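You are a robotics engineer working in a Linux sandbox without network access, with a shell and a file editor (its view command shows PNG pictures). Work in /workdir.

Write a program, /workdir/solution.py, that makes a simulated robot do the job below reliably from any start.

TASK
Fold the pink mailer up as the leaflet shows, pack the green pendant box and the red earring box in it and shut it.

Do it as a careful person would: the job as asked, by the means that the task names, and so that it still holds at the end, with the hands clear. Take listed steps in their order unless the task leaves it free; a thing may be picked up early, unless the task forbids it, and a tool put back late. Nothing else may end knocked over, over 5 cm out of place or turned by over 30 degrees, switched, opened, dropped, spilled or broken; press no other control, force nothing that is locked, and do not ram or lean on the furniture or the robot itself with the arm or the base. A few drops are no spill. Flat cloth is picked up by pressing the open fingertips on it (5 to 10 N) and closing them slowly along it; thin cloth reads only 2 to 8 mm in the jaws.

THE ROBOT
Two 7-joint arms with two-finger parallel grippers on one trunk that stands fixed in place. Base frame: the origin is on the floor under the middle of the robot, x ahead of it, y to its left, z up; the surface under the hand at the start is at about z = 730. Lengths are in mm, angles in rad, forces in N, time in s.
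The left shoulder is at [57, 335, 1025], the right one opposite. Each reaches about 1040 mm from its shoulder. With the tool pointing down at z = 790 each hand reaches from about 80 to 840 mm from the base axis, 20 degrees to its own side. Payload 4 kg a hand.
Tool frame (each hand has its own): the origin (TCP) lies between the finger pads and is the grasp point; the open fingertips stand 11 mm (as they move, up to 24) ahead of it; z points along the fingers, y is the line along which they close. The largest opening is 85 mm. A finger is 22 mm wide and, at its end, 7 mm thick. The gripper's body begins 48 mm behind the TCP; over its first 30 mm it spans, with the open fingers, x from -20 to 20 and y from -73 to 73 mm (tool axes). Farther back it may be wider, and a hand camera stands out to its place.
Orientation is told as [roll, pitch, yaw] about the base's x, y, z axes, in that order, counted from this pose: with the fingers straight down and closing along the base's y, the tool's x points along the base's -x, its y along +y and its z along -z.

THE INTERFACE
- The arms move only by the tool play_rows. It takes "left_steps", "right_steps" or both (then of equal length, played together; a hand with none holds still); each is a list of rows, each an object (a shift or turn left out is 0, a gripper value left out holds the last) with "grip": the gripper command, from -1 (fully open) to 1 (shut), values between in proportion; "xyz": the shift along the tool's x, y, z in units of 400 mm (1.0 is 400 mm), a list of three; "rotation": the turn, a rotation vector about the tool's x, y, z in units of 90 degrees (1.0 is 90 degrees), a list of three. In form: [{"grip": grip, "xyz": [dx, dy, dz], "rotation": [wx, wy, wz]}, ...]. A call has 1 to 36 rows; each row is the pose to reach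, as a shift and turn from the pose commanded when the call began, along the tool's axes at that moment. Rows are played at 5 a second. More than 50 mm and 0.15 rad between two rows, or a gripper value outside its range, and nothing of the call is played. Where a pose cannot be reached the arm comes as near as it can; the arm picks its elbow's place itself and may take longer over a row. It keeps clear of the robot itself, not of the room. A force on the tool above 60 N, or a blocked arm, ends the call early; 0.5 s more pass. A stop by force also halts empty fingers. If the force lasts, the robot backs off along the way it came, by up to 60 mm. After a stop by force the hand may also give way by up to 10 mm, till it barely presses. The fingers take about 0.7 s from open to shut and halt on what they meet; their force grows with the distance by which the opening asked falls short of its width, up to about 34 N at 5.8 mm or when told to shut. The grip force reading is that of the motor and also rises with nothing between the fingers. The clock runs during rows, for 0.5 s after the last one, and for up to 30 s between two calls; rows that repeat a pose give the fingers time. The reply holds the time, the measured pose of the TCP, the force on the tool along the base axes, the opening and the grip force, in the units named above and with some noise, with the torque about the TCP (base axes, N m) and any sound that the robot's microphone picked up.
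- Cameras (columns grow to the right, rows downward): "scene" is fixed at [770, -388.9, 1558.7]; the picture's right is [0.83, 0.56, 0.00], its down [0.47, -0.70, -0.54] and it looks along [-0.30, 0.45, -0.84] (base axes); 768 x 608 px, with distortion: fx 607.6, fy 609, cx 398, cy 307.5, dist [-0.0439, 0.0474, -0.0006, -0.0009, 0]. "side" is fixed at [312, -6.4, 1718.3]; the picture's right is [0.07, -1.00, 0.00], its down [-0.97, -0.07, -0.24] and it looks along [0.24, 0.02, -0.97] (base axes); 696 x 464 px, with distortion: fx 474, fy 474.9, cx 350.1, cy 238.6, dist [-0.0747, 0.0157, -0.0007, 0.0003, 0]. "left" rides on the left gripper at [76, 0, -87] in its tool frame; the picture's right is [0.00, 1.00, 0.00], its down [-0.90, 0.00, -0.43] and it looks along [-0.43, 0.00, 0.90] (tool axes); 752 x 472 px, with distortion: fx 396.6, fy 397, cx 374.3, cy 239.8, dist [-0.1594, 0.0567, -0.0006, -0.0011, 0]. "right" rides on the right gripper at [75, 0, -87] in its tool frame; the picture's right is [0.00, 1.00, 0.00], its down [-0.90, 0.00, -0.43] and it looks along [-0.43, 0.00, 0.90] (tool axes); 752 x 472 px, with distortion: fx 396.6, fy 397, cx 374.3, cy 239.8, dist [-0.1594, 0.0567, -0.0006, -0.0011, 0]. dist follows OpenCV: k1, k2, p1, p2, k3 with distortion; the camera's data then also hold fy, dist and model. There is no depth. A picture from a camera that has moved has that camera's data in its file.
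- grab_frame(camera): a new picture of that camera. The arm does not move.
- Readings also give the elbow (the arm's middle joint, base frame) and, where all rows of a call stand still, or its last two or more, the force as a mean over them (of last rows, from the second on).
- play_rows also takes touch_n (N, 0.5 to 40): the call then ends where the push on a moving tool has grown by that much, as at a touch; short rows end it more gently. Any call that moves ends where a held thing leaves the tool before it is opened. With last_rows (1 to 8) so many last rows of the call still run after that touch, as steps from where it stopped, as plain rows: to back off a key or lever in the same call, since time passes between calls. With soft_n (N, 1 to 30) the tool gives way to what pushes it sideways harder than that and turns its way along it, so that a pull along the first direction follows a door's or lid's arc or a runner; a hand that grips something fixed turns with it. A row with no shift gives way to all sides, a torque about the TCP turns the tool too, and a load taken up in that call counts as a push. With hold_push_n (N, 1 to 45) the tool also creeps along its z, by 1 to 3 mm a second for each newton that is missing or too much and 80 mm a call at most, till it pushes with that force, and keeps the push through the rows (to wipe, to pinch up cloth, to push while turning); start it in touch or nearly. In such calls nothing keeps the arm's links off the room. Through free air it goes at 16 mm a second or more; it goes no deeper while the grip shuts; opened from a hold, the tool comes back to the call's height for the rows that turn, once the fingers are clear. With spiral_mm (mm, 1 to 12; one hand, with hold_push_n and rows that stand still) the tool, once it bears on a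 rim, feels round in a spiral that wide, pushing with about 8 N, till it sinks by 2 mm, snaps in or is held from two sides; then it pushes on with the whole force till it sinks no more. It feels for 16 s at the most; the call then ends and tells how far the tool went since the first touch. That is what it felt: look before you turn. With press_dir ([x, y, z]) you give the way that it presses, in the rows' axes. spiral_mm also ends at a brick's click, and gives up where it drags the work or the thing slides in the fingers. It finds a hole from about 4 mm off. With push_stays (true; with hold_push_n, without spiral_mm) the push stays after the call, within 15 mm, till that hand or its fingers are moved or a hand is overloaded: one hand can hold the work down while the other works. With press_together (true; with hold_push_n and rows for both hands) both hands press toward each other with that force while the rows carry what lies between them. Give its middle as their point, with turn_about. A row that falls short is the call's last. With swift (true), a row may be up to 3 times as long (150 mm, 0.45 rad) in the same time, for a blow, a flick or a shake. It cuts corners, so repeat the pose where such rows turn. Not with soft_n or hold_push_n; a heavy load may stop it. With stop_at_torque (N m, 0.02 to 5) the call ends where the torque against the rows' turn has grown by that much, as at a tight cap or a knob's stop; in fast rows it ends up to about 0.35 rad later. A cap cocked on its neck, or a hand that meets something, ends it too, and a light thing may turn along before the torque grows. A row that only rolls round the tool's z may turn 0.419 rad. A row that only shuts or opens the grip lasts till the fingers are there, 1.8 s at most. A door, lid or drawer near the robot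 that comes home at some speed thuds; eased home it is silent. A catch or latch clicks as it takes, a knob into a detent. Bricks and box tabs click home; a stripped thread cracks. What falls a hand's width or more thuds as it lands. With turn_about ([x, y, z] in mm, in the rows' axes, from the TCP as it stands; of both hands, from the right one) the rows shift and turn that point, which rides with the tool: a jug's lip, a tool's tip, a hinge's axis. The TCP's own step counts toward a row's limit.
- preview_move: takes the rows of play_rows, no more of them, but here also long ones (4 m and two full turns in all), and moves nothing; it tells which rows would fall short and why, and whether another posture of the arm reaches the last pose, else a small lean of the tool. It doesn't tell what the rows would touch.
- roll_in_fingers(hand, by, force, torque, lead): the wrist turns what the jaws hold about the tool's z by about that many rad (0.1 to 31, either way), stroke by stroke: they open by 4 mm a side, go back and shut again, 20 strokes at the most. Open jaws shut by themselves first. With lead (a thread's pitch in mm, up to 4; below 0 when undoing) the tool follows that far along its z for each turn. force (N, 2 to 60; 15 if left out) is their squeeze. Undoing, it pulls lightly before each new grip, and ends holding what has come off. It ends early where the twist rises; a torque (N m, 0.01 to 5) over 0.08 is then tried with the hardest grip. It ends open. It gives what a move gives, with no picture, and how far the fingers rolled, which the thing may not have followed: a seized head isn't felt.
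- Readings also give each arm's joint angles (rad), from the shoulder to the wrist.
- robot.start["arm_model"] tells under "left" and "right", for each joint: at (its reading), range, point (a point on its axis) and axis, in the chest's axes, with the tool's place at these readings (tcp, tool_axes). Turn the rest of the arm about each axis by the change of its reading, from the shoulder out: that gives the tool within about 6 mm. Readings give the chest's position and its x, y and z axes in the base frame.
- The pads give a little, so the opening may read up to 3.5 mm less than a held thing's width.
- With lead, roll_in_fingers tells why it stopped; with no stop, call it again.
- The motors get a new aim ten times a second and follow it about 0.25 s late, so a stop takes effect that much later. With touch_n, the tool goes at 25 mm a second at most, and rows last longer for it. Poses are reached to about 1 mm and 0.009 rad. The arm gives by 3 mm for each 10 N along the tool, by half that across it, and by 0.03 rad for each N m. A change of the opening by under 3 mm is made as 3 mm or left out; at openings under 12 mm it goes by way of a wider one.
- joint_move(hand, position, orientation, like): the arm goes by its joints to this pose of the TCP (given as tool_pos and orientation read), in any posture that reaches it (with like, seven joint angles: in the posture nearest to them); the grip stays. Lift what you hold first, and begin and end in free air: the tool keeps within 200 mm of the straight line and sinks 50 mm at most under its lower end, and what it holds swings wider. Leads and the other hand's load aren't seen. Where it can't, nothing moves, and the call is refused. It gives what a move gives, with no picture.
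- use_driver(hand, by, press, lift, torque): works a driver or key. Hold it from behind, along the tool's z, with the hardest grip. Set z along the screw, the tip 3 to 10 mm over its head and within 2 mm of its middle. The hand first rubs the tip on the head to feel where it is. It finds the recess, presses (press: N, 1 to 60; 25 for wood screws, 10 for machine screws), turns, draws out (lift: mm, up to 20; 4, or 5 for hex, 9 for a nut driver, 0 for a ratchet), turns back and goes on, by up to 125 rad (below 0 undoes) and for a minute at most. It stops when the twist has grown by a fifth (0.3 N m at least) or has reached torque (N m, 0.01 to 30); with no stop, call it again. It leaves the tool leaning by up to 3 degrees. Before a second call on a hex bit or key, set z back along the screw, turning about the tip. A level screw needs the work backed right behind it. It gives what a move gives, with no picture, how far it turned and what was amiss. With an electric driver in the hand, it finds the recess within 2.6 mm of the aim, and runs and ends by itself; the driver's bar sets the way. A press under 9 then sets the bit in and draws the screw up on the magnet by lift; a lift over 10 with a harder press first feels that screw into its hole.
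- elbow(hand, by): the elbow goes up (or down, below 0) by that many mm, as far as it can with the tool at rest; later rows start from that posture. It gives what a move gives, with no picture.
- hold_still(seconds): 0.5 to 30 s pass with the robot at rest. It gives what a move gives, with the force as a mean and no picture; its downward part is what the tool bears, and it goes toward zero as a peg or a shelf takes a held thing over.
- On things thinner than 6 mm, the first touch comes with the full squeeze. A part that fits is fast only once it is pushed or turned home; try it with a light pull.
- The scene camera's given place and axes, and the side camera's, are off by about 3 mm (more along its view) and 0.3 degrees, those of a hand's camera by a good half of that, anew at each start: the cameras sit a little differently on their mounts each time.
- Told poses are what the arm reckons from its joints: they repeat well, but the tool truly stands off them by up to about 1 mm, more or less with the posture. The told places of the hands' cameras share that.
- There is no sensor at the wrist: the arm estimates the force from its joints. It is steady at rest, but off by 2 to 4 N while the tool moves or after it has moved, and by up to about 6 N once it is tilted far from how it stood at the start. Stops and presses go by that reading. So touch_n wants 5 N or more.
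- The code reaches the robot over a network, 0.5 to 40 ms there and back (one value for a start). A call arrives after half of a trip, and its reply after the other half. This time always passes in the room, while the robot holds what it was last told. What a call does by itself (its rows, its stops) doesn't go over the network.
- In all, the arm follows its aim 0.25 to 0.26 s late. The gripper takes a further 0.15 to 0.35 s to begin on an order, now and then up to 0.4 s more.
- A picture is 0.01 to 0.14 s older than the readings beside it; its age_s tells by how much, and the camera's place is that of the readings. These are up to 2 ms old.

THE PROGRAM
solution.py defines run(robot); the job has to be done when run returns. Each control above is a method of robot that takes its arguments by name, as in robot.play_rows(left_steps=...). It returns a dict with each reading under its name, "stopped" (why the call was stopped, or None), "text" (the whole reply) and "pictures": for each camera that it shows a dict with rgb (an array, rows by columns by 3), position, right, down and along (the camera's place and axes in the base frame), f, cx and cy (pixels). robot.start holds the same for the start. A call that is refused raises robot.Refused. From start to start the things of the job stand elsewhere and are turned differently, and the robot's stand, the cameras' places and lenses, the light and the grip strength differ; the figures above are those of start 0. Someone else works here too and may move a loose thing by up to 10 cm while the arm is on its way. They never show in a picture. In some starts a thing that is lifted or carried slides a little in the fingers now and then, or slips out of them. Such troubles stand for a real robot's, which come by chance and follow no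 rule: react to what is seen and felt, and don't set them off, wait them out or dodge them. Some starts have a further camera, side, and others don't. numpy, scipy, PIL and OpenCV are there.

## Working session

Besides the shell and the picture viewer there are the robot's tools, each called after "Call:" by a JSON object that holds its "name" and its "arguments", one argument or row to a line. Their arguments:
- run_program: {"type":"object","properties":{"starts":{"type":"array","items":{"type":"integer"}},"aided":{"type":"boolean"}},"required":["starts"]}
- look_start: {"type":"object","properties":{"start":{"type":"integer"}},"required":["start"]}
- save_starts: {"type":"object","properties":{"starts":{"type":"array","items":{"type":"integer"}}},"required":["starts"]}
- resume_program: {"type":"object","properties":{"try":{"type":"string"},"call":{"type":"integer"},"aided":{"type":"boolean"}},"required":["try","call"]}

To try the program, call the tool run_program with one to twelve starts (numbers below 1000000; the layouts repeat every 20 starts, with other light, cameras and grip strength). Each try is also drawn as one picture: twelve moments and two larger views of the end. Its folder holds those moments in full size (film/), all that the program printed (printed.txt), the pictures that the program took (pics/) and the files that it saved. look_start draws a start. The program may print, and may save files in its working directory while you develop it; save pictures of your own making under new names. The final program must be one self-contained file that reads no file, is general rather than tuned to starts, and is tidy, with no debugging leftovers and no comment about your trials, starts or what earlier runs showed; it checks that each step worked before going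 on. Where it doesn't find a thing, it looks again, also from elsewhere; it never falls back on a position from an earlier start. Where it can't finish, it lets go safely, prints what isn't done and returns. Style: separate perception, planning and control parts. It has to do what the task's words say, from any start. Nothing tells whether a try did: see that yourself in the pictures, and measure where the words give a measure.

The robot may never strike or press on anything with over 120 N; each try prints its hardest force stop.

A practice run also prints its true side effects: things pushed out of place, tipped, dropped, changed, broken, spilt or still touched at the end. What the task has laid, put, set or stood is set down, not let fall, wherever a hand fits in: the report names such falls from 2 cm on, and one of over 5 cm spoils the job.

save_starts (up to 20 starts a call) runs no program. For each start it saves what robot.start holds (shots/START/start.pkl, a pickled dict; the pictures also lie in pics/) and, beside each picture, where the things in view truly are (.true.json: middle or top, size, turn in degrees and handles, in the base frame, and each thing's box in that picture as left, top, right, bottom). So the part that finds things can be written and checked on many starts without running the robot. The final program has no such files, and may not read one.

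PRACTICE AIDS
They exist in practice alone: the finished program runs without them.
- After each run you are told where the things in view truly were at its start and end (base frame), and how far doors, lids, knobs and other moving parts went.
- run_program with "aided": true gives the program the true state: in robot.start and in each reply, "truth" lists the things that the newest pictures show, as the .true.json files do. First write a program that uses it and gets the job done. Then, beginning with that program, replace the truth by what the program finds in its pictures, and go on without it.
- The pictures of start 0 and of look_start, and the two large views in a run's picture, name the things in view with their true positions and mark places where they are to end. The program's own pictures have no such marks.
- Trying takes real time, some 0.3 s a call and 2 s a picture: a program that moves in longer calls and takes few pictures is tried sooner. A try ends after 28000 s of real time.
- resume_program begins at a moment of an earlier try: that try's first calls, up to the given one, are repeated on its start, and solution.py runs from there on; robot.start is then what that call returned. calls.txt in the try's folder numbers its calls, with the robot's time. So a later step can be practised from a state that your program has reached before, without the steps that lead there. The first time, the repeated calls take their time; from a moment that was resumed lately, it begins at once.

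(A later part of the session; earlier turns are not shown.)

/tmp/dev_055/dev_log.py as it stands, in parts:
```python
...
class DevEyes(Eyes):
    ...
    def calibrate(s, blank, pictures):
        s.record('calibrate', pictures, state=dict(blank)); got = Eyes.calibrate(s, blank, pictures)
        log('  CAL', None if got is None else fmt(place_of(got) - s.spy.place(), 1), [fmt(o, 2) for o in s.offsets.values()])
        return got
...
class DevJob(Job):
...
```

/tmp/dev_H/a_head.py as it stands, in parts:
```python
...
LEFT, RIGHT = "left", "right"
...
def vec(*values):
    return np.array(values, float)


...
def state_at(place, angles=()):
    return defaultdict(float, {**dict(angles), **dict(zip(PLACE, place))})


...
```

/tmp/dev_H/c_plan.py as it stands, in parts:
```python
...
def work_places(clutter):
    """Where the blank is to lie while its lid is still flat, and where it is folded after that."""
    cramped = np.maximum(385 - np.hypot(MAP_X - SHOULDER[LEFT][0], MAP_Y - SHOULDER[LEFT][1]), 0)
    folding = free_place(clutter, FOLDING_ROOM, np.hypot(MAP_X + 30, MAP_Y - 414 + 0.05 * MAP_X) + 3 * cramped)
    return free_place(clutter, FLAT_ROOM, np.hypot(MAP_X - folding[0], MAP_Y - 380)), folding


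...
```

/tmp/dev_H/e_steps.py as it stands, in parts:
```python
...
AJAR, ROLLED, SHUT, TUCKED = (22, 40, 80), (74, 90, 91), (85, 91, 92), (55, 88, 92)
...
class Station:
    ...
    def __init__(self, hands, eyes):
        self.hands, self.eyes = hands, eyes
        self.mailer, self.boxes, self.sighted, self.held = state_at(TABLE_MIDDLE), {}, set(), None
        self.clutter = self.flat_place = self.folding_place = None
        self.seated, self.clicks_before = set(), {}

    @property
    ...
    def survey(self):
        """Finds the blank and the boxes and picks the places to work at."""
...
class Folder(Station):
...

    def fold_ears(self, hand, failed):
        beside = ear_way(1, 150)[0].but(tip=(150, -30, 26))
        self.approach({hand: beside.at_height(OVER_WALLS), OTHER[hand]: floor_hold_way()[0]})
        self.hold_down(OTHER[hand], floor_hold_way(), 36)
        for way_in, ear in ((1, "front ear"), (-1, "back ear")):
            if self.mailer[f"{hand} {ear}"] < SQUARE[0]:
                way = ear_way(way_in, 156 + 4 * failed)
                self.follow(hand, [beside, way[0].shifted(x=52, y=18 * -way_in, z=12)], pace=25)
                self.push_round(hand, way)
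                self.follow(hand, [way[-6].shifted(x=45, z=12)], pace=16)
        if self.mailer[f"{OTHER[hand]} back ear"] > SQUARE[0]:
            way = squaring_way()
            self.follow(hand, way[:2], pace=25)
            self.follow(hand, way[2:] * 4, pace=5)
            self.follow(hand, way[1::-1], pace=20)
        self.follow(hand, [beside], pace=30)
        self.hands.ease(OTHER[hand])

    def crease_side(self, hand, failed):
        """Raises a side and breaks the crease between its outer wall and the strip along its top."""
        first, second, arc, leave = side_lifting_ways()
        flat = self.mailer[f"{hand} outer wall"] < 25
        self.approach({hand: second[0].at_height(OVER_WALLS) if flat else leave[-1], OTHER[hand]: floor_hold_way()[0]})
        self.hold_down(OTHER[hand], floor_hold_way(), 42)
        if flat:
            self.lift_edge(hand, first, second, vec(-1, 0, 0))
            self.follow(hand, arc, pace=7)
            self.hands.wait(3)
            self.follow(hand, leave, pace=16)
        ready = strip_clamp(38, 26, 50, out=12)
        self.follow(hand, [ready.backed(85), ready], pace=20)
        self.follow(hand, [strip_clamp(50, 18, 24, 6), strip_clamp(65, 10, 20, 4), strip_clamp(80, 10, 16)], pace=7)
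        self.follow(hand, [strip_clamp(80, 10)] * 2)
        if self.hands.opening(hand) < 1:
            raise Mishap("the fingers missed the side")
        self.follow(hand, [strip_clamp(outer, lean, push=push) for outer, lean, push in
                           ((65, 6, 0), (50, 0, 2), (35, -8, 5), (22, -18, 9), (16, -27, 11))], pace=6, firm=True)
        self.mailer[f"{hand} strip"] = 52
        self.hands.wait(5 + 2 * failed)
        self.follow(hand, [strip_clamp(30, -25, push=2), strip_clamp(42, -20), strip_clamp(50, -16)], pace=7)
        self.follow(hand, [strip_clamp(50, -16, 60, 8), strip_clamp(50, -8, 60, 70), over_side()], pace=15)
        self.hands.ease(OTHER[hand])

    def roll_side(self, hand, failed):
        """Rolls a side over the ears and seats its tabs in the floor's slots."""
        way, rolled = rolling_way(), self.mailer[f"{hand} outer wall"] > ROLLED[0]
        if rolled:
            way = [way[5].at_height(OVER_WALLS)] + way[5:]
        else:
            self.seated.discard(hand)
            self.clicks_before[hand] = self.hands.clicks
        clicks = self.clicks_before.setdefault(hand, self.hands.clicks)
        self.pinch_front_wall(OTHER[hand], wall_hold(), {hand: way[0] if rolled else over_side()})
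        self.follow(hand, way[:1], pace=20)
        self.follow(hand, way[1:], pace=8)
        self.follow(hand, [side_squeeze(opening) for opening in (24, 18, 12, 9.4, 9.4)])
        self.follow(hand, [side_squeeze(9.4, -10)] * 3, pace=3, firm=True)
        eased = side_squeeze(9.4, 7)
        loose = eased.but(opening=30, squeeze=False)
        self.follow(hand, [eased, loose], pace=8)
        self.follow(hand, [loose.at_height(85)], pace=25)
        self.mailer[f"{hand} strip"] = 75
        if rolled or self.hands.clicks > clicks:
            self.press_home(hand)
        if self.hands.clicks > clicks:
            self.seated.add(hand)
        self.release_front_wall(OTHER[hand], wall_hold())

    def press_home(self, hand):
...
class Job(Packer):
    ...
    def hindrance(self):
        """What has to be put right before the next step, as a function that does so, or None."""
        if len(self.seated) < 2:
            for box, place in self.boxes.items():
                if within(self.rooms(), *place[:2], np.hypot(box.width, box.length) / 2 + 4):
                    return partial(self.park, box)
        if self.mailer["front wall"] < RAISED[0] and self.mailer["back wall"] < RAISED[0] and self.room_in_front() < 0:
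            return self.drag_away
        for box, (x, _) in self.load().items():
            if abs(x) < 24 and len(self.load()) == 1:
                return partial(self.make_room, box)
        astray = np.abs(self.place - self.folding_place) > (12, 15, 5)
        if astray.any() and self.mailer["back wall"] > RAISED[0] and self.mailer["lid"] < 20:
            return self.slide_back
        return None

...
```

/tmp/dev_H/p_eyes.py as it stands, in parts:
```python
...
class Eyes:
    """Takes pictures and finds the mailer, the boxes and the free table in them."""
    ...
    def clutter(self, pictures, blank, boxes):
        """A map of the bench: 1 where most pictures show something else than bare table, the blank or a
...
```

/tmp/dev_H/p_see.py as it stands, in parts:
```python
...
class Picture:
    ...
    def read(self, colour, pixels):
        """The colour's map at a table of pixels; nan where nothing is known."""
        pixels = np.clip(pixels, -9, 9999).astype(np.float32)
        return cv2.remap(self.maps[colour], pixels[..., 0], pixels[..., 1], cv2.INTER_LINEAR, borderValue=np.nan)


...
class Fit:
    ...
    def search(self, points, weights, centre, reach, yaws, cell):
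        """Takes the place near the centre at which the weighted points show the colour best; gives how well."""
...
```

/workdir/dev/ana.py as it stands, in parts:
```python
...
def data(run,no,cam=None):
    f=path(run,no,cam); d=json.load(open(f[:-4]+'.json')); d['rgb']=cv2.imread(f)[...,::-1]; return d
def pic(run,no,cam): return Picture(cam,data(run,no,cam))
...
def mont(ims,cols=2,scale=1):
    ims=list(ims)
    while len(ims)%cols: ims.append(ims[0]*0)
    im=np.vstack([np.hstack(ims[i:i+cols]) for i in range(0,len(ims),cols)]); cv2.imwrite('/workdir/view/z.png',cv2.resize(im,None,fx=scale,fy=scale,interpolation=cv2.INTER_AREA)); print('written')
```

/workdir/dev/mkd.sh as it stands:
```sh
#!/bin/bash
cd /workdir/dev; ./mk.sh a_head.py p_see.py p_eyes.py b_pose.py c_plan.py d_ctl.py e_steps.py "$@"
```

```bash
cd /workdir/dev; cat > rolls.py <<'E'
import glob,re,sys
for f in sorted(sum((glob.glob(f'/workdir/runs/{a}*/log.txt') for a in sys.argv[1:]),[])):
    ang={}; on=False; out=''
    for l in open(f).read().split('\n'):
        if l.startswith('====='): on='rolling the left' in l
        for k,v in re.findall(r' (\w+)=(-?\d+)(?= |$)',l if l.startswith('#') else ''): ang[k]=int(v)
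        if not on: continue
        if 'LOOK' in l: out+=' |'
        m=re.search(r' L\[(-?\d+),(-?\d+),(-?\d+)\|(-?\d+),(-?\d+),(-?\d+)\|w(\d+)',l)
        if m and ('click' in l or int(m[6])>14): out+=' %s(z%s F%s b%s S%s%s)'%('P' if 'press_home' in l else 'Q',m[3],m[6],ang.get('back'),ang.get('LS'),' c'*l.count('click'))
    if out: print(f.split('/')[-2].replace('_start','_'),out)
E
python3 rolls.py 054 055 061 | cut -c1-190
```

```text
054_25  Q(z3 F33 b86 S81 c c) Q(z67 F37 b88 S94) |
054_29  Q(z4 F34 b84 S82 c c) Q(z66 F28 b88 S94) |
054_40  Q(z4 F31 b80 S72) | Q(z3 F32 b86 S81 c c) Q(z62 F19 b88 S94) |
054_42  Q(z8 F40 b82 S70) | Q(z10 F3 b88 S80 c c) Q(z9 F43 b88 S80) Q(z65 F24 b88 S94) |
054_47  Q(z5 F35 b82 S75) | Q(z11 F2 b88 S81 c c) Q(z8 F41 b88 S83) Q(z66 F29 b88 S94) |
054_48  Q(z3 F36 b85 S81 c c) Q(z62 F21 b88 S95) |
054_52  Q(z4 F32 b83 S81 c c) Q(z65 F31 b88 S94) |
054_54  Q(z9 F47 b83 S73) | Q(z10 F1 b87 S81 c c) Q(z9 F46 b87 S82) Q(z65 F29 b87 S94) |
054_55  Q(z3 F33 b87 S83 c c) Q(z62 F17 b87 S94) |
054_56  Q(z8 F38 b83 S77) | Q(z10 F1 b83 S80 c c) Q(z8 F41 b88 S82) Q(z67 F31 b88 S94) |
054_57  Q(z9 F47 b81 S74) | Q(z11 F6 b88 S81 c c) Q(z9 F48 b88 S83) Q(z65 F28 b88 S94) |
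054_58  Q(z9 F48 b83 S73) | Q(z8 F47 b83 S76) Q(z67 F34 b83 S84 c c) Q(z66 F46 b88 S94) |
055_48  Q(z3 F32 b87 S82 c c) Q(z65 F28 b87 S94) |
055_56  Q(z7 F40 b83 S78) | Q(z9 F0 b85 S80 c c) Q(z8 F39 b87 S80) Q(z67 F29 b87 S94) |
055_61  Q(z6 F37 b86 S83 c c) Q(z67 F27 b88 S94) |
055_62  Q(z5 F37 b86 S83 c c) Q(z67 F30 b88 S94) |
055_63  Q(z4 F30 b86 S81 c c) Q(z65 F27 b88 S94) |
055_64  Q(z3 F34 b83 S80) | Q(z10 F0 b83 S80 c c) Q(z3 F34 b88 S80) Q(z67 F35 b88 S94) |
055_66  Q(z9 F42 b82 S76) | Q(z9 F42 b84 S82 c c) Q(z67 F29 b88 S94) |
055_70  Q(z9 F47 b82 S71) | Q(z7 F39 b82 S78) Q(z68 F34 b83 S87 c c) Q(z67 F42 b88 S94) |
055_71  Q(z4 F35 b87 S83 c c) Q(z67 F31 b87 S94) |
055_72  Q(z3 F33 b82 S78) | Q(z3 F34 b86 S82 c c) Q(z66 F29 b88 S95) |
055_73  Q(z3 F34 b83 S79) | Q(z11 F5 b88 S82 c c) Q(z6 F40 b88 S84) Q(z66 F29 b88 S94) |
055_79  Q(z9 F47 b82 S76) | Q(z9 F45 b82 S81 c c) Q(z67 F31 b88 S94) |
061_80  Q(z4 F34 b81 S78) | Q(z10 F4 b88 S81 c c) Q(z7 F41 b88 S83) P(z67 F35 b88 S94) |
061_81  Q(z3 F33 b86 S82 c c) P(z67 F32 b88 S94) |
061_82  Q(z5 F32 b82 S76) | Q(z9 F40 b82 S81 c c) P(z67 F29 b88 S94) |
061_83  Q(z8 F43 b80 S71) | Q(z9 F47 b80 S74) P(z68 F35 b82 S84 c c) P(z67 F45 b88 S94) |
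061_84  Q(z6 F37 b86 S82 c c) P(z67 F33 b88 S94) |
061_85  Q(z5 F42 b86 S84 c c) P(z67 F37 b88 S94) |
061_86  Q(z4 F31 b82 S74) | Q(z11 F2 b88 S81 c c) Q(z4 F30 b88 S81) P(z67 F28 b88 S94) |
061_87  Q(z3 F33 b87 S82 c c) P(z67 F34 b87 S94) |
061_88  Q(z3 F32 b83 S76) | Q(z3 F35 b83 S79) P(z68 F35 b83 S87 c c) P(z67 F48 b88 S94) |
061_89  Q(z3 F32 b85 S81 c c) P(z67 F31 b88 S94) |
061_90  Q(z3 F30 b82 S80 c c) P(z67 F29 b88 S94) |
061_91  Q(z5 F34 b80 S72) | Q(z6 F39 b85 S82 c c) P(z67 F30 b88 S94) |
```

```bash
cd /workdir/dev; python3 - <<'E'
s=open('e_steps.py').read()
def rep(a,b):
    global s
    assert s.count(a)==1,a; s=s.replace(a,b)
rep('''        self.seated, self.clicks_before = set(), {}
''','''        self.seated, self.clicks_before, self.propped = set(), {}, False
''')
rep('''    def fold_ears(self, hand, failed):
''','''    def fold_ears(self, hand, failed):
        """Folds in those of a side's ears that stand out. With the other side's in, pushes the back wall upright."""
''')
rep('''    def crease_side(self, hand, failed):
''','''    def square_back_wall(self):
        """A back wall that leans out lifts its ear, which props the rolled left side up over its slots."""
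        self.propped = False
        self.fold_ears(RIGHT, 0)

    def crease_side(self, hand, failed):
''')
rep('''            self.seated.add(hand)
''','''            self.seated.add(hand)
        self.propped = not self.seated
''')
rep('''            return self.drag_away
''','''            return self.drag_away
        if self.propped and self.mailer["left outer wall"] > ROLLED[0]:
            return self.square_back_wall
''')
open('e_steps.py','w').write(s)
E
cat > /tmp/t.py <<'E'
exec(open('/workdir/dev/ana.py').read())
R='064_start243'
class Rb: start={'pictures':{}}
e=Eyes(Rb); P=[pic(R,n,c) for n,c in ((1,'left'),(2,'right'),(3,'left'),(4,'right'))]
g=e.calibrate(state_at((-101,339,15)),P); c=e.clutter(P,g,[vec(133,572,0),vec(147,485,0)]); A,B=work_places(c); print(A,B)
pickle.dump((c,A,B,dict(e.offsets)),open(f'/workdir/runs/{R}/survey.pkl','wb'))
E
python3 /tmp/t.py
cat > x4.py <<'E'

RESUME = ('064_start243', 6, ())
_init = DevJob.__init__
def _i(s, *a): _init(s, *a); s.propped = True
DevJob.__init__ = _i
_perform = DevJob.perform
def _p(s, step):
    _perform(s, step); s.steps[1:] = []
DevJob.perform = _p
E
./mkd.sh dev_log.py x4.py
```

```text
[-74. 380.   0.] [-74. 416.   0.]
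ok
```

Call:
{"name": "resume_program", "arguments": {
  "try": "064_start243",
  "call": 228,
  "aided": true
}}

```text
start 243: the program ran to its end; ended at 609 s after 101 calls; force stops 0; side effects: none; picture: runs/065_start243/film.png
truly, at the start (base frame, mm): pink mailer middle [339.0, 101.0, 731.0], turned -75.0 degrees; green pendant box middle [572.0, -133.0, 740.0], turned -82.0 degrees; pink mailer inside top [342.0, 102.0, 733.0], turned -75.0 degrees; red earring box middle [485.0, -147.0, 741.0], turned -80.0 degrees; folded teal t-shirt middle [415.0, -302.0, 760.0], turned -89.0 degrees; folded teal t-shirt middle [423.0, -298.0, 740.0], turned -91.0 degrees; pink mailer left lid wing middle [479.0, 239.0, 731.0], turned to 0.0 degrees (shut 90.0, open 0.0); pink mailer left back ear middle [394.0, 224.0, 731.0], turned to 0.0 degrees (shut 90.0, open 0.0); pink mailer lid middle [504.0, 146.0, 731.0], turned to -0.0 degrees (shut 90.0, open 0.0); pink mailer right inner wall middle [387.0, -79.0, 731.0], turned to 0.0 degrees (shut 90.0, open 0.0); pink mailer tuck flap middle [582.0, 167.0, 731.0], turned to -0.0 degrees (shut 90.0, open 0.0); pink mailer back wall middle [422.0, 124.0, 731.0], turned to -0.0 degrees (shut 90.0, open 0.0); pink mailer right wall top middle [378.0, -45.0, 731.0], turned to 0.0 degrees (shut 90.0, open 0.0); pink mailer left outer wall middle [308.0, 213.0, 731.0], turned to -0.0 degrees (shut 90.0, open 0.0); pink mailer left wall top middle [299.0, 248.0, 731.0], turned to 0.0 degrees (shut 90.0, open 0.0); pink mailer right back ear middle [448.0, 23.0, 731.0], turned to 0.0 degrees (shut 90.0, open 0.0)
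truly, at the end (base frame, mm): pink mailer middle [412.0, 73.0, 731.0], turned -90.0 degrees; green pendant box middle [602.0, -317.0, 740.0], turned -90.0 degrees; pink mailer inside top [416.0, 73.0, 733.0], turned -90.0 degrees; red earring box middle [578.0, -226.0, 741.0], turned -90.0 degrees; pink mailer tuck flap middle [499.0, 73.0, 927.0], turned to 0.2 degrees (shut 90.0, open 0.0); pink mailer right lid wing middle [486.0, -23.0, 847.0], turned to 0.2 degrees (shut 90.0, open 0.0); pink mailer lid middle [486.0, 73.0, 847.0], turned to -0.6 degrees (shut 90.0, open 0.0); pink mailer left lid wing middle [485.0, 169.0, 847.0], turned to 1.2 degrees (shut 90.0, open 0.0); pink mailer left inner wall middle [412.0, 165.0, 798.0], turned to 58.4 degrees (shut 90.0, open 0.0); pink mailer left wall top middle [412.0, 197.0, 785.0], turned to 53.8 degrees (shut 90.0, open 0.0); pink mailer right front ear middle [382.0, -6.0, 763.0], turned to 92.0 degrees (shut 90.0, open 0.0); pink mailer right back ear middle [448.0, -8.0, 766.0], turned to 87.1 degrees (shut 90.0, open 0.0); pink mailer left front ear middle [382.0, 153.0, 763.0], turned to 89.5 degrees (shut 90.0, open 0.0); pink mailer left outer wall middle [412.0, 177.0, 757.0], turned to 50.8 degrees (shut 90.0, open 0.0); pink mailer left back ear middle [448.0, 157.0, 766.0], turned to 81.5 degrees (shut 90.0, open 0.0); pink mailer front wall middle [358.0, 73.0, 764.0], turned to 88.9 degrees (shut 90.0, open 0.0)
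truly, parts that move: pink mailer left lid wing turns from 90 (shut) to 0 (open) degrees: 0 at the start, 0 to 1.3 on the way, 1.2 at the end; pink mailer left back ear turns from 90 (shut) to 0 (open) degrees: 0 at the start, -27.4 to 141.2 on the way, 81.5 at the end; pink mailer lid turns from 90 (shut) to 0 (open) degrees: -0 at the start, -2.9 to 3.4 on the way, -0.6 at the end; pink mailer right inner wall turns from 90 (shut) to 0 (open) degrees: 0 at the start, 0 to 1.3 on the way, 0.6 at the end; pink mailer tuck flap turns from 90 (shut) to 0 (open) degrees: -0 at the start, -0 to 0.2 on the way, 0.2 at the end; pink mailer back wall turns from 90 (shut) to 0 (open) degrees: -0 at the start, -0 to 147.9 on the way, 80.9 at the end; pink mailer right wall top turns from 90 (shut) to 0 (open) degrees: 0 at the start, -1.1 to 0 on the way, -0.5 at the end; pink mailer left outer wall turns from 90 (shut) to 0 (open) degrees: -0 at the start, -0.3 to 90.5 on the way, 50.8 at the end
While rolling the left side into its slots: the mailer is not where it was.
While rolling the left side into its slots: the mailer is not where it was.
While rolling the left side into its slots: the mailer is not where it was.
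While rolling the left side into its slots: the mailer is not where it was.
While rolling the left side into its slots: the mailer is not where it was.
While rolling the left side into its slots: the mailer is not where it was.
While rolling the left side into its slots: the mailer is not where it was.
While rolling the left side into its slots: the mailer is not where it was.
While rolling the left side into its slots: the mailer is not where it was.
Stopped: rolling the left side into its slots did not work. #99 t609
back=81 flap=0 front=89 LBE=82 LFE=90 LI=58 LO=51 LS=54 LW=1 lid=-1 RBE=87 RFE=92 RO=0 RS=-0 RW=0 -73,412,0
```

```bash
cd /workdir/dev; head -24 ../runs/065_start243/log.txt | sed -E 's/\|j[-0-9,]*//g' | cut -c1-230; cat > /tmp/t.py <<'E'
exec(open('/workdir/dev/ana.py').read())
R='064_start243'; ims=[]
for no in (61,62,73,74):
    im=np.ascontiguousarray(data(R,no)['rgb'][...,::-1])[20:300,190:600].copy(); cv2.putText(im,f'{no}',(5,20),0,.6,(0,0,255),2); ims.append(im)
R='065_start243'
for no in (1,2):
    im=np.ascontiguousarray(data(R,no)['rgb'][...,::-1])[20:300,190:600].copy(); cv2.putText(im,f'resumed {no}',(5,20),0,.6,(0,0,255),2); ims.append(im)
mont(ims,2,1.2)
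E
python3 /tmp/t.py
```

```text
#3 t449 look:1181/views L[-127,-94,292|0,1,1|w85] R[127,-24,292|-0,0,1|w85] front=89 LBE=82 LFE=90 LI=58 LO=51 LS=54 RBE=87 RFE=92 @p-73,412,0 @g317,602,0 z10 @r226,578,0 z11
  LOOK err 1.4,-0.5,0.1 sup 0.58  0.5s
  BOX gre -4.0,-7.3,-0.5
  BOX red -2.5,-1.8,0.0
===== rolling the left side into its slots
#6 t455 _p:1821/turn_to L[-173,-6,125|-0,-1,0|w45] R[57,-63,111|-2,-0,1|w60] 
  CONFIRM True err 1.4,-0.5,0.1 n320 m0.48
#9 t456 _p:1821/back_out L[-174,-6,125|-0,0,0|w45] 
#10 t458 _p:1821/back_out L[-209,-9,185|0,-1,0|w45] back=81
#11 t459 _p:1821/back_out R[56,-63,111|-2,-0,0|w60] 
#12 t461 _p:1821/back_out R[74,-63,179|-1,0,2|w60] 
#13 t466 _p:1821/views L[-126,-94,292|-1,-0,1|w85] R[128,-25,292|-1,1,1|w85] 
  LOOK err 1.4,-0.5,0.0 sup 0.59 LO=47/51 LI=84/58 back=3/81 1.2s
  BOX gre -4.6,-7.0,-1.7
  BOX red -2.2,-2.4,-0.2
#16 t472 _p:1821/turn_to L[-174,-5,125|0,-1,0|w45] R[56,-62,110|0,0,1|w60] 
  CONFIRM True err 1.4,-0.5,0.0 n340 m0.46
#19 t473 _p:1821/back_out L[-175,-6,125|0,-1,1|w45] 
#20 t475 _p:1821/back_out L[-210,-9,186|-1,-0,-1|w45] 
#21 t476 _p:1821/back_out R[56,-62,111|0,0,1|w60] 
#22 t478 _p:1821/back_out R[74,-63,179|-0,2,0|w60] 
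#23 t483 _p:1821/views L[-126,-95,292|2,0,0|w85] R[128,-24,292|-0,0,1|w85] 
  LOOK err 1.1,-0.7,-0.0 sup 0.60 LO=48/51 LI=83/58 back=3/81 1.2s
  BOX gre -4.4,-7.2,-2.3
written
```

View /workdir/view/z.png

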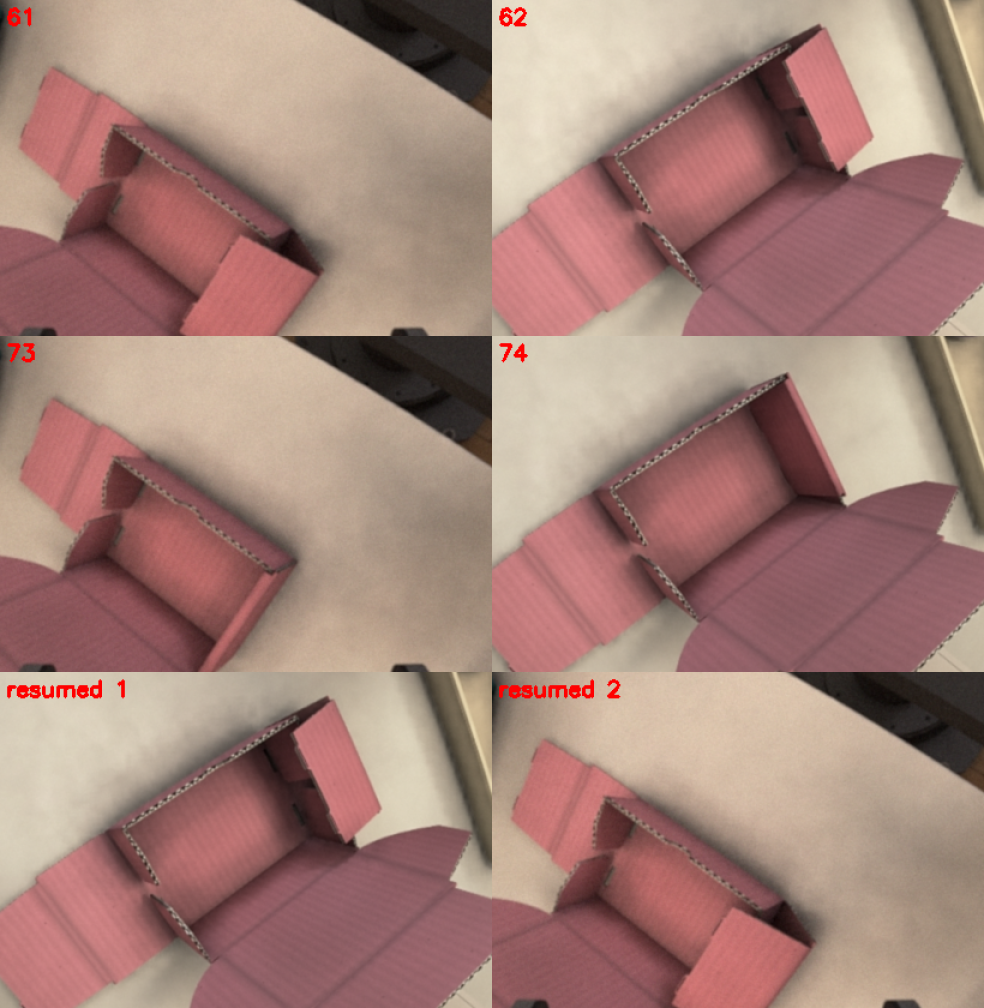

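```bash
cd /workdir/dev; for r in 061_start83 061_start85; do awk '/===== folding the right ears/,/===== raising the left side/' ../runs/$r/log.txt | sed -E 's/\|j[-0-9,]*//g; s/ [LR]\[-?3[0-9],-?[0-9]*,[5-7]\|[^]]*\]//' | cut -c1-130 | grep -v "CONFIRM\|BOX\|/press\|hold_down\|turn_to\|/ease"; echo; done 2>&1 | head -44; sed -n 177,186p c_plan.py; cat > lbe.py <<'E'
import glob,re,sys
rows=[]
for f in sorted(sum((glob.glob(f'/workdir/runs/{a}*/log.txt') for a in sys.argv[1:]),[])):
    ang={}; step=''; r=None; looks=0
    for l in open(f).read().split('\n'):
        if l.startswith('====='):
            step=l
            if 'raising the left' in l: r=[ang.get('LBE'),ang.get('back')]
            if 'rolling the left' in l and r: r.append(ang.get('back'))
            if 'raising the right' in l and r: rows.append(r+[looks])
        for k,v in re.findall(r' (\w+)=(-?\d+)(?= |$)',l if l.startswith('#') else ''): ang[k]=int(v)
        if 'LOOK' in l and 'rolling the left' in step: looks+=1
print(' '.join('%s:%s>%s,%s'%tuple(r) for r in sorted(rows)))
E
python3 lbe.py 050 054 055 061
```

```text
===== folding the right ears in
#143 t261 fold_ears:1361 R[147,-109,26|-0,1,-0|w0] 
#144 t266 fold_ears:1362/push_round R[55,-36,13|0,1,-0|w0] front=77 RFE=160
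#145 t272 fold_ears:1362/wait R[55,-35,14|-0,1,-0|w0] 
#146 t273 fold_ears:1362/push_round R[99,-31,13|-0,1,0|w0] RFE=92
#147 t275 fold_ears:1363 R[143,-30,26|-0,-1,-2|w0] 
#148 t277 fold_ears:1361 R[146,103,25|-1,-0,-2|w0] 
#149 t282 fold_ears:1362/push_round R[54,30,14|2,0,1|w0] back=80 RBE=152
#150 t288 fold_ears:1362/wait R[54,30,14|2,-0,1|w0] 
#151 t290 fold_ears:1362/push_round R[98,25,14|0,0,-1|w0] RBE=88
#152 t292 fold_ears:1363 R[144,24,25|-0,1,0|w0] 
#153 t292 fold_ears:1369 R[150,-33,26|-1,1,0|w0] 
#155 t299 look:1165/views L[-126,-98,292|0,-0,2|w85] R[127,-27,291|-0,1,0|w85] 
  LOOK err -0.4,-2.9,-0.0 sup 0.84 RFE=90/92 RBE=89/88 front=88/77 0.4s
===== folding the left ears in
#166 t312 fold_ears:1361 L[-147,-108,26|-1,1,1|w0] 
#167 t317 fold_ears:1362/push_round L[-55,-36,14|-1,3,1|w0] front=79 LFE=162
#168 t323 fold_ears:1362/wait L[-54,-36,14|0,3,0|w0] 
#169 t324 fold_ears:1362/push_round L[-99,-31,14|1,-0,1|w0] LFE=95
#170 t326 fold_ears:1363 L[-144,-30,26|1,2,1|w0] 
#171 t328 fold_ears:1361 L[-146,102,27|-1,1,-0|w0] 
#172 t333 fold_ears:1362/push_round L[-56,24,15|-1,-0,0|w0] back=84 LBE=142 @p-71,419,-2
#173 t338 fold_ears:1362/wait L[-57,24,15|-0,-0,0|w0] 
#174 t340 fold_ears:1362/push_round L[-100,18,14|-1,0,-0|w0] LBE=82
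#175 t341 fold_ears:1363 L[-145,17,27|-0,-1,1|w0] 
#176 t343 fold_ears:1366 L[-74,85,41|-1,1,-1|w0] 
#177 t345 fold_ears:1367 L[-72,64,42|-1,8,3|w0] back=93 lid=-2 @p-72,416,0
#178 t347 fold_ears:1368 L[-155,91,30|0,2,0|w0] back=87
#179 t349 fold_ears:1369 L[-150,-34,27|0,0,0|w0] 
#181 t356 look:1165/views L[-127,-97,292|1,1,-1|w85] R[127,-27,292|1,2,1|w85] 
  LOOK err -0.0,-3.0,0.5 sup 0.90 LFE=93/95 LBE=83/82 front=88/78 0.4s
===== raising the left side

===== folding the right ears in
#123 t245 fold_ears:1361 R[147,-108,26|-0,0,-0|w0] 
#124 t250 fold_ears:1362/push_round R[55,-35,15|-1,1,1|w0] front=76 RFE=157
#125 t256 fold_ears:1362/wait R[56,-35,15|-2,1,1|w0] 
#126 t257 fold_ears:1362/push_round R[100,-31,14|-2,-0,-0|w0] RFE=91
#127 t258 fold_ears:1363 R[144,-32,27|-1,-1,-1|w0] 
#128 t260 fold_ears:1361 R[148,101,26|-3,-1,-1|w0] 
#129 t266 fold_ears:1362/push_round R[55,29,15|-1,-0,-1|w0] back=79 RBE=151
#130 t271 fold_ears:1362/wait R[55,29,14|-2,-0,-1|w0] 
#131 t273 fold_ears:1362/push_round R[99,24,15|-1,0,-1|w0] RBE=87
#132 t274 fold_ears:1363 R[145,23,27|-2,-0,-1|w0] 
def ear_way(way_in, last):
    """The way round the hinge of the front (way_in 1) or the back (-1) ear."""
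    way = []
    for angle in np.linspace(-50, last, 13):
        x, y = vec(80, -56) + 33 * vec(cos(angle), sin(angle))
        x, y = vec(x, y) + np.hypot(7 * sin(angle), 12 * cos(angle)) * vec(sin(angle), -cos(angle))
        swing = np.interp(angle, (20, 150), (4, 8) if way_in > 0 else (0, 12))
        way.append(Pose((x, way_in * y, 14), 0, (48, way_in * swing)))
    return way
Traceback (most recent call last):
  File "/workdir/dev/lbe.py", line 13, in <module>
    print(' '.join('%s:%s>%s,%s'%tuple(r) for r in sorted(rows)))
                                                   ~~~~~~^^^^^^
TypeError: '<' not supported between instances of 'NoneType' and 'int'
```

```bash
cd /workdir/dev; sed -i 's/for r in sorted(rows)/for r in sorted(r for r in rows if None not in r)/' lbe.py; python3 lbe.py 049 050 054 055 061; for r in 061_start85 061_start84 061_start88 054_start55; do awk '/===== folding the left ears/,/===== raising the left side/' ../runs/$r/log.txt | sed -E 's/\|j[-0-9,]*//g' | cut -c1-150 | grep  "LBE=\|back=\|@p\|hold_down"; echo; done 2>&1 | head -44
```

```text
82:86>82,2 82:86>84,2 82:87>82,2 82:87>83,2 82:87>84,2 83:86>83,2 83:86>84,2 83:86>84,2 83:87>85,2 83:87>85,2 84:86>83,1 84:86>84,1 84:86>84,1 84:86>84,1 84:86>84,1 84:86>84,1 84:86>84,2 84:86>84,2 84:86>84,2 84:86>85,1 84:86>85,1 84:86>86,2 85:86>86,1 85:86>86,1 85:86>86,1 85:86>86,2 85:86>86,2 86:85>85,2 86:86>86,1 86:86>86,2 86:86>86,2 86:86>86,2 87:86>86,1 87:86>86,1 87:86>86,1 88:86>86,1 88:86>86,1 88:86>86,2 88:86>86,2 88:87>87,1 88:87>87,1 89:86>86,1 89:86>86,2 89:86>86,2 89:87>87,1 90:86>86,1 90:87>87,1
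#144 t305 fold_ears:1357/hold_down R[34,-8,6|-2,0,-0|w0] 
#157 t333 fold_ears:1362/push_round L[-53,28,15|1,-1,3|w0] R[34,-10,5|-2,-1,33|w0] LBE=150
#159 t340 fold_ears:1362/push_round L[-97,25,15|3,1,1|w0] R[34,-10,5|-2,-0,33|w0] LBE=87
#162 t346 fold_ears:1367 L[-68,64,41|4,8,-1|w0] R[34,-9,5|-1,-1,33|w0] back=92 lid=-2 @p-168,421,1
#163 t348 fold_ears:1368 L[-153,96,30|5,1,0|w0] R[34,-9,5|-1,-1,33|w0] back=86
  LOOK err 0.8,-2.2,-0.1 sup 0.71 LFE=90/92 LBE=85/87 front=89/78 0.5s

#124 t249 fold_ears:1357/hold_down R[35,-5,6|-4,-0,1|w0] 
#137 t277 fold_ears:1362/push_round L[-57,29,14|0,-1,-3|w0] R[33,-6,5|-1,-1,37|w0] back=79 LBE=147
#139 t285 fold_ears:1362/push_round L[-100,24,15|2,-2,-1|w0] R[33,-6,5|-1,-1,37|w0] LBE=86
#142 t291 fold_ears:1367 L[-72,65,42|2,6,-1|w0] R[34,-5,5|0,-3,38|w0] back=90 lid=-4
#143 t293 fold_ears:1368 L[-155,95,31|3,-1,-2|w0] R[34,-6,5|-2,-2,36|w0] back=86 lid=-1
  LOOK err 0.3,-0.6,0.6 sup 0.96 LFE=93/90 LBE=90/86 0.4s

#106 t224 fold_ears:1357/hold_down R[33,-5,6|1,1,2|w0] 
#118 t251 fold_ears:1362/push_round L[-57,32,14|-0,-3,-0|w0] R[33,-6,6|3,-1,36|w0] LBE=150
#120 t259 fold_ears:1362/push_round L[-101,27,14|1,-2,-2|w0] R[33,-6,6|3,-0,36|w0] LBE=88
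#123 t264 fold_ears:1367 L[-72,65,40|0,6,-1|w0] R[33,-6,6|3,-1,36|w0] back=91 lid=-3
#124 t267 fold_ears:1368 L[-156,95,30|2,-0,-1|w0] R[34,-6,6|3,-1,36|w0] back=86 lid=-1
  LOOK err -1.7,0.9,0.0 sup 0.91 LFE=90/90 LBE=92/88 front=88/80 0.4s

#132 t265 fold_ears:1330/hold_down R[36,-8,6|-1,-2,-1|w0] 
#144 t292 fold_ears:1335/push_round L[-57,26,14|-1,1,-0|w0] R[36,-8,6|2,-2,34|w0] back=81 LBE=144 @p-122,427,-2
#146 t299 fold_ears:1335/push_round L[-101,20,14|1,1,-1|w0] R[36,-8,6|2,-2,33|w0] LBE=84
#149 t305 fold_ears:1340 L[-72,63,41|0,10,4|w0] R[36,-9,6|2,-4,34|w0] back=92 lid=-4 @p-123,425,0
#150 t307 fold_ears:1341 L[-156,92,30|0,2,-0|w0] R[36,-9,5|1,-4,33|w0] back=86 lid=-1
  LOOK err 2.1,-0.6,-0.1 sup 0.97 LFE=90/91 LBE=85/84 0.5s
```

```bash
cd /workdir/dev; ls; wc -l a_head.py p_see.py p_eyes.py b_pose.py c_plan.py d_ctl.py e_steps.py; diff /tmp/dev_H/e_steps.py e_steps.py; for f in a_head.py p_see.py p_eyes.py b_pose.py c_plan.py d_ctl.py; do cmp /tmp/dev_H/$f $f; done; cp /tmp/dev_H/solution.py /workdir/solution.py; grep -c "Spy\|pickle" /workdir/solution.py
```

```text
a_head.py
ana.py
b_pose.py
c1.py
c10.py
c2.py
c3.py
c4.py
c5.py
c6.py
c7.py
c8.py
c9.py
c_plan.py
cam.py
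d_ctl.py
dev_job.py
dev_log.py
dev_truth.py
dry.py
dry.sh
e1.py
e2.py
e3.py
e4.py
e5.py
e6.py
e_steps.py
ev.py
evc.py
evcs.py
evs.py
fitc.py
geo.py
inm.py
inm2.py
k1.py
layouts.pkl
lbe.py
lg.sh
lib0.py
light.py
light2.py
mk.sh
mkd.sh
model.py
old
p_eyes.py
p_see.py
replica.py
rolls.py
s1.py
s2.py
s3.py
shirts.pkl
sim.py
sm.sh
t1.py
t10.py
t2.py
t3.py
t4.py
t5.py
t6.py
t7.py
t8.py
t9.py
v1.py
walls.py
x1.py
x2.py
x3.py
x4.py
   75 a_head.py
  294 p_see.py
   90 p_eyes.py
   99 b_pose.py
  337 c_plan.py
  188 d_ctl.py
  619 e_steps.py
 1702 total
23c23
<         self.seated, self.clicks_before = set(), {}
---
>         self.seated, self.clicks_before, self.propped = set(), {}, False
287a288
>         """Folds in those of a side's ears that stand out. With the other side's in, pushes the back wall upright."""
304a306,310
>     def square_back_wall(self):
>         """A back wall that leans out lifts its ear, which props the rolled left side up over its slots."""
>         self.propped = False
>         self.fold_ears(RIGHT, 0)
> 
352a359
>         self.propped = not self.seated
570a578,579
>         if self.propped and self.mailer["left outer wall"] > ROLLED[0]:
>             return self.square_back_wall
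0
```

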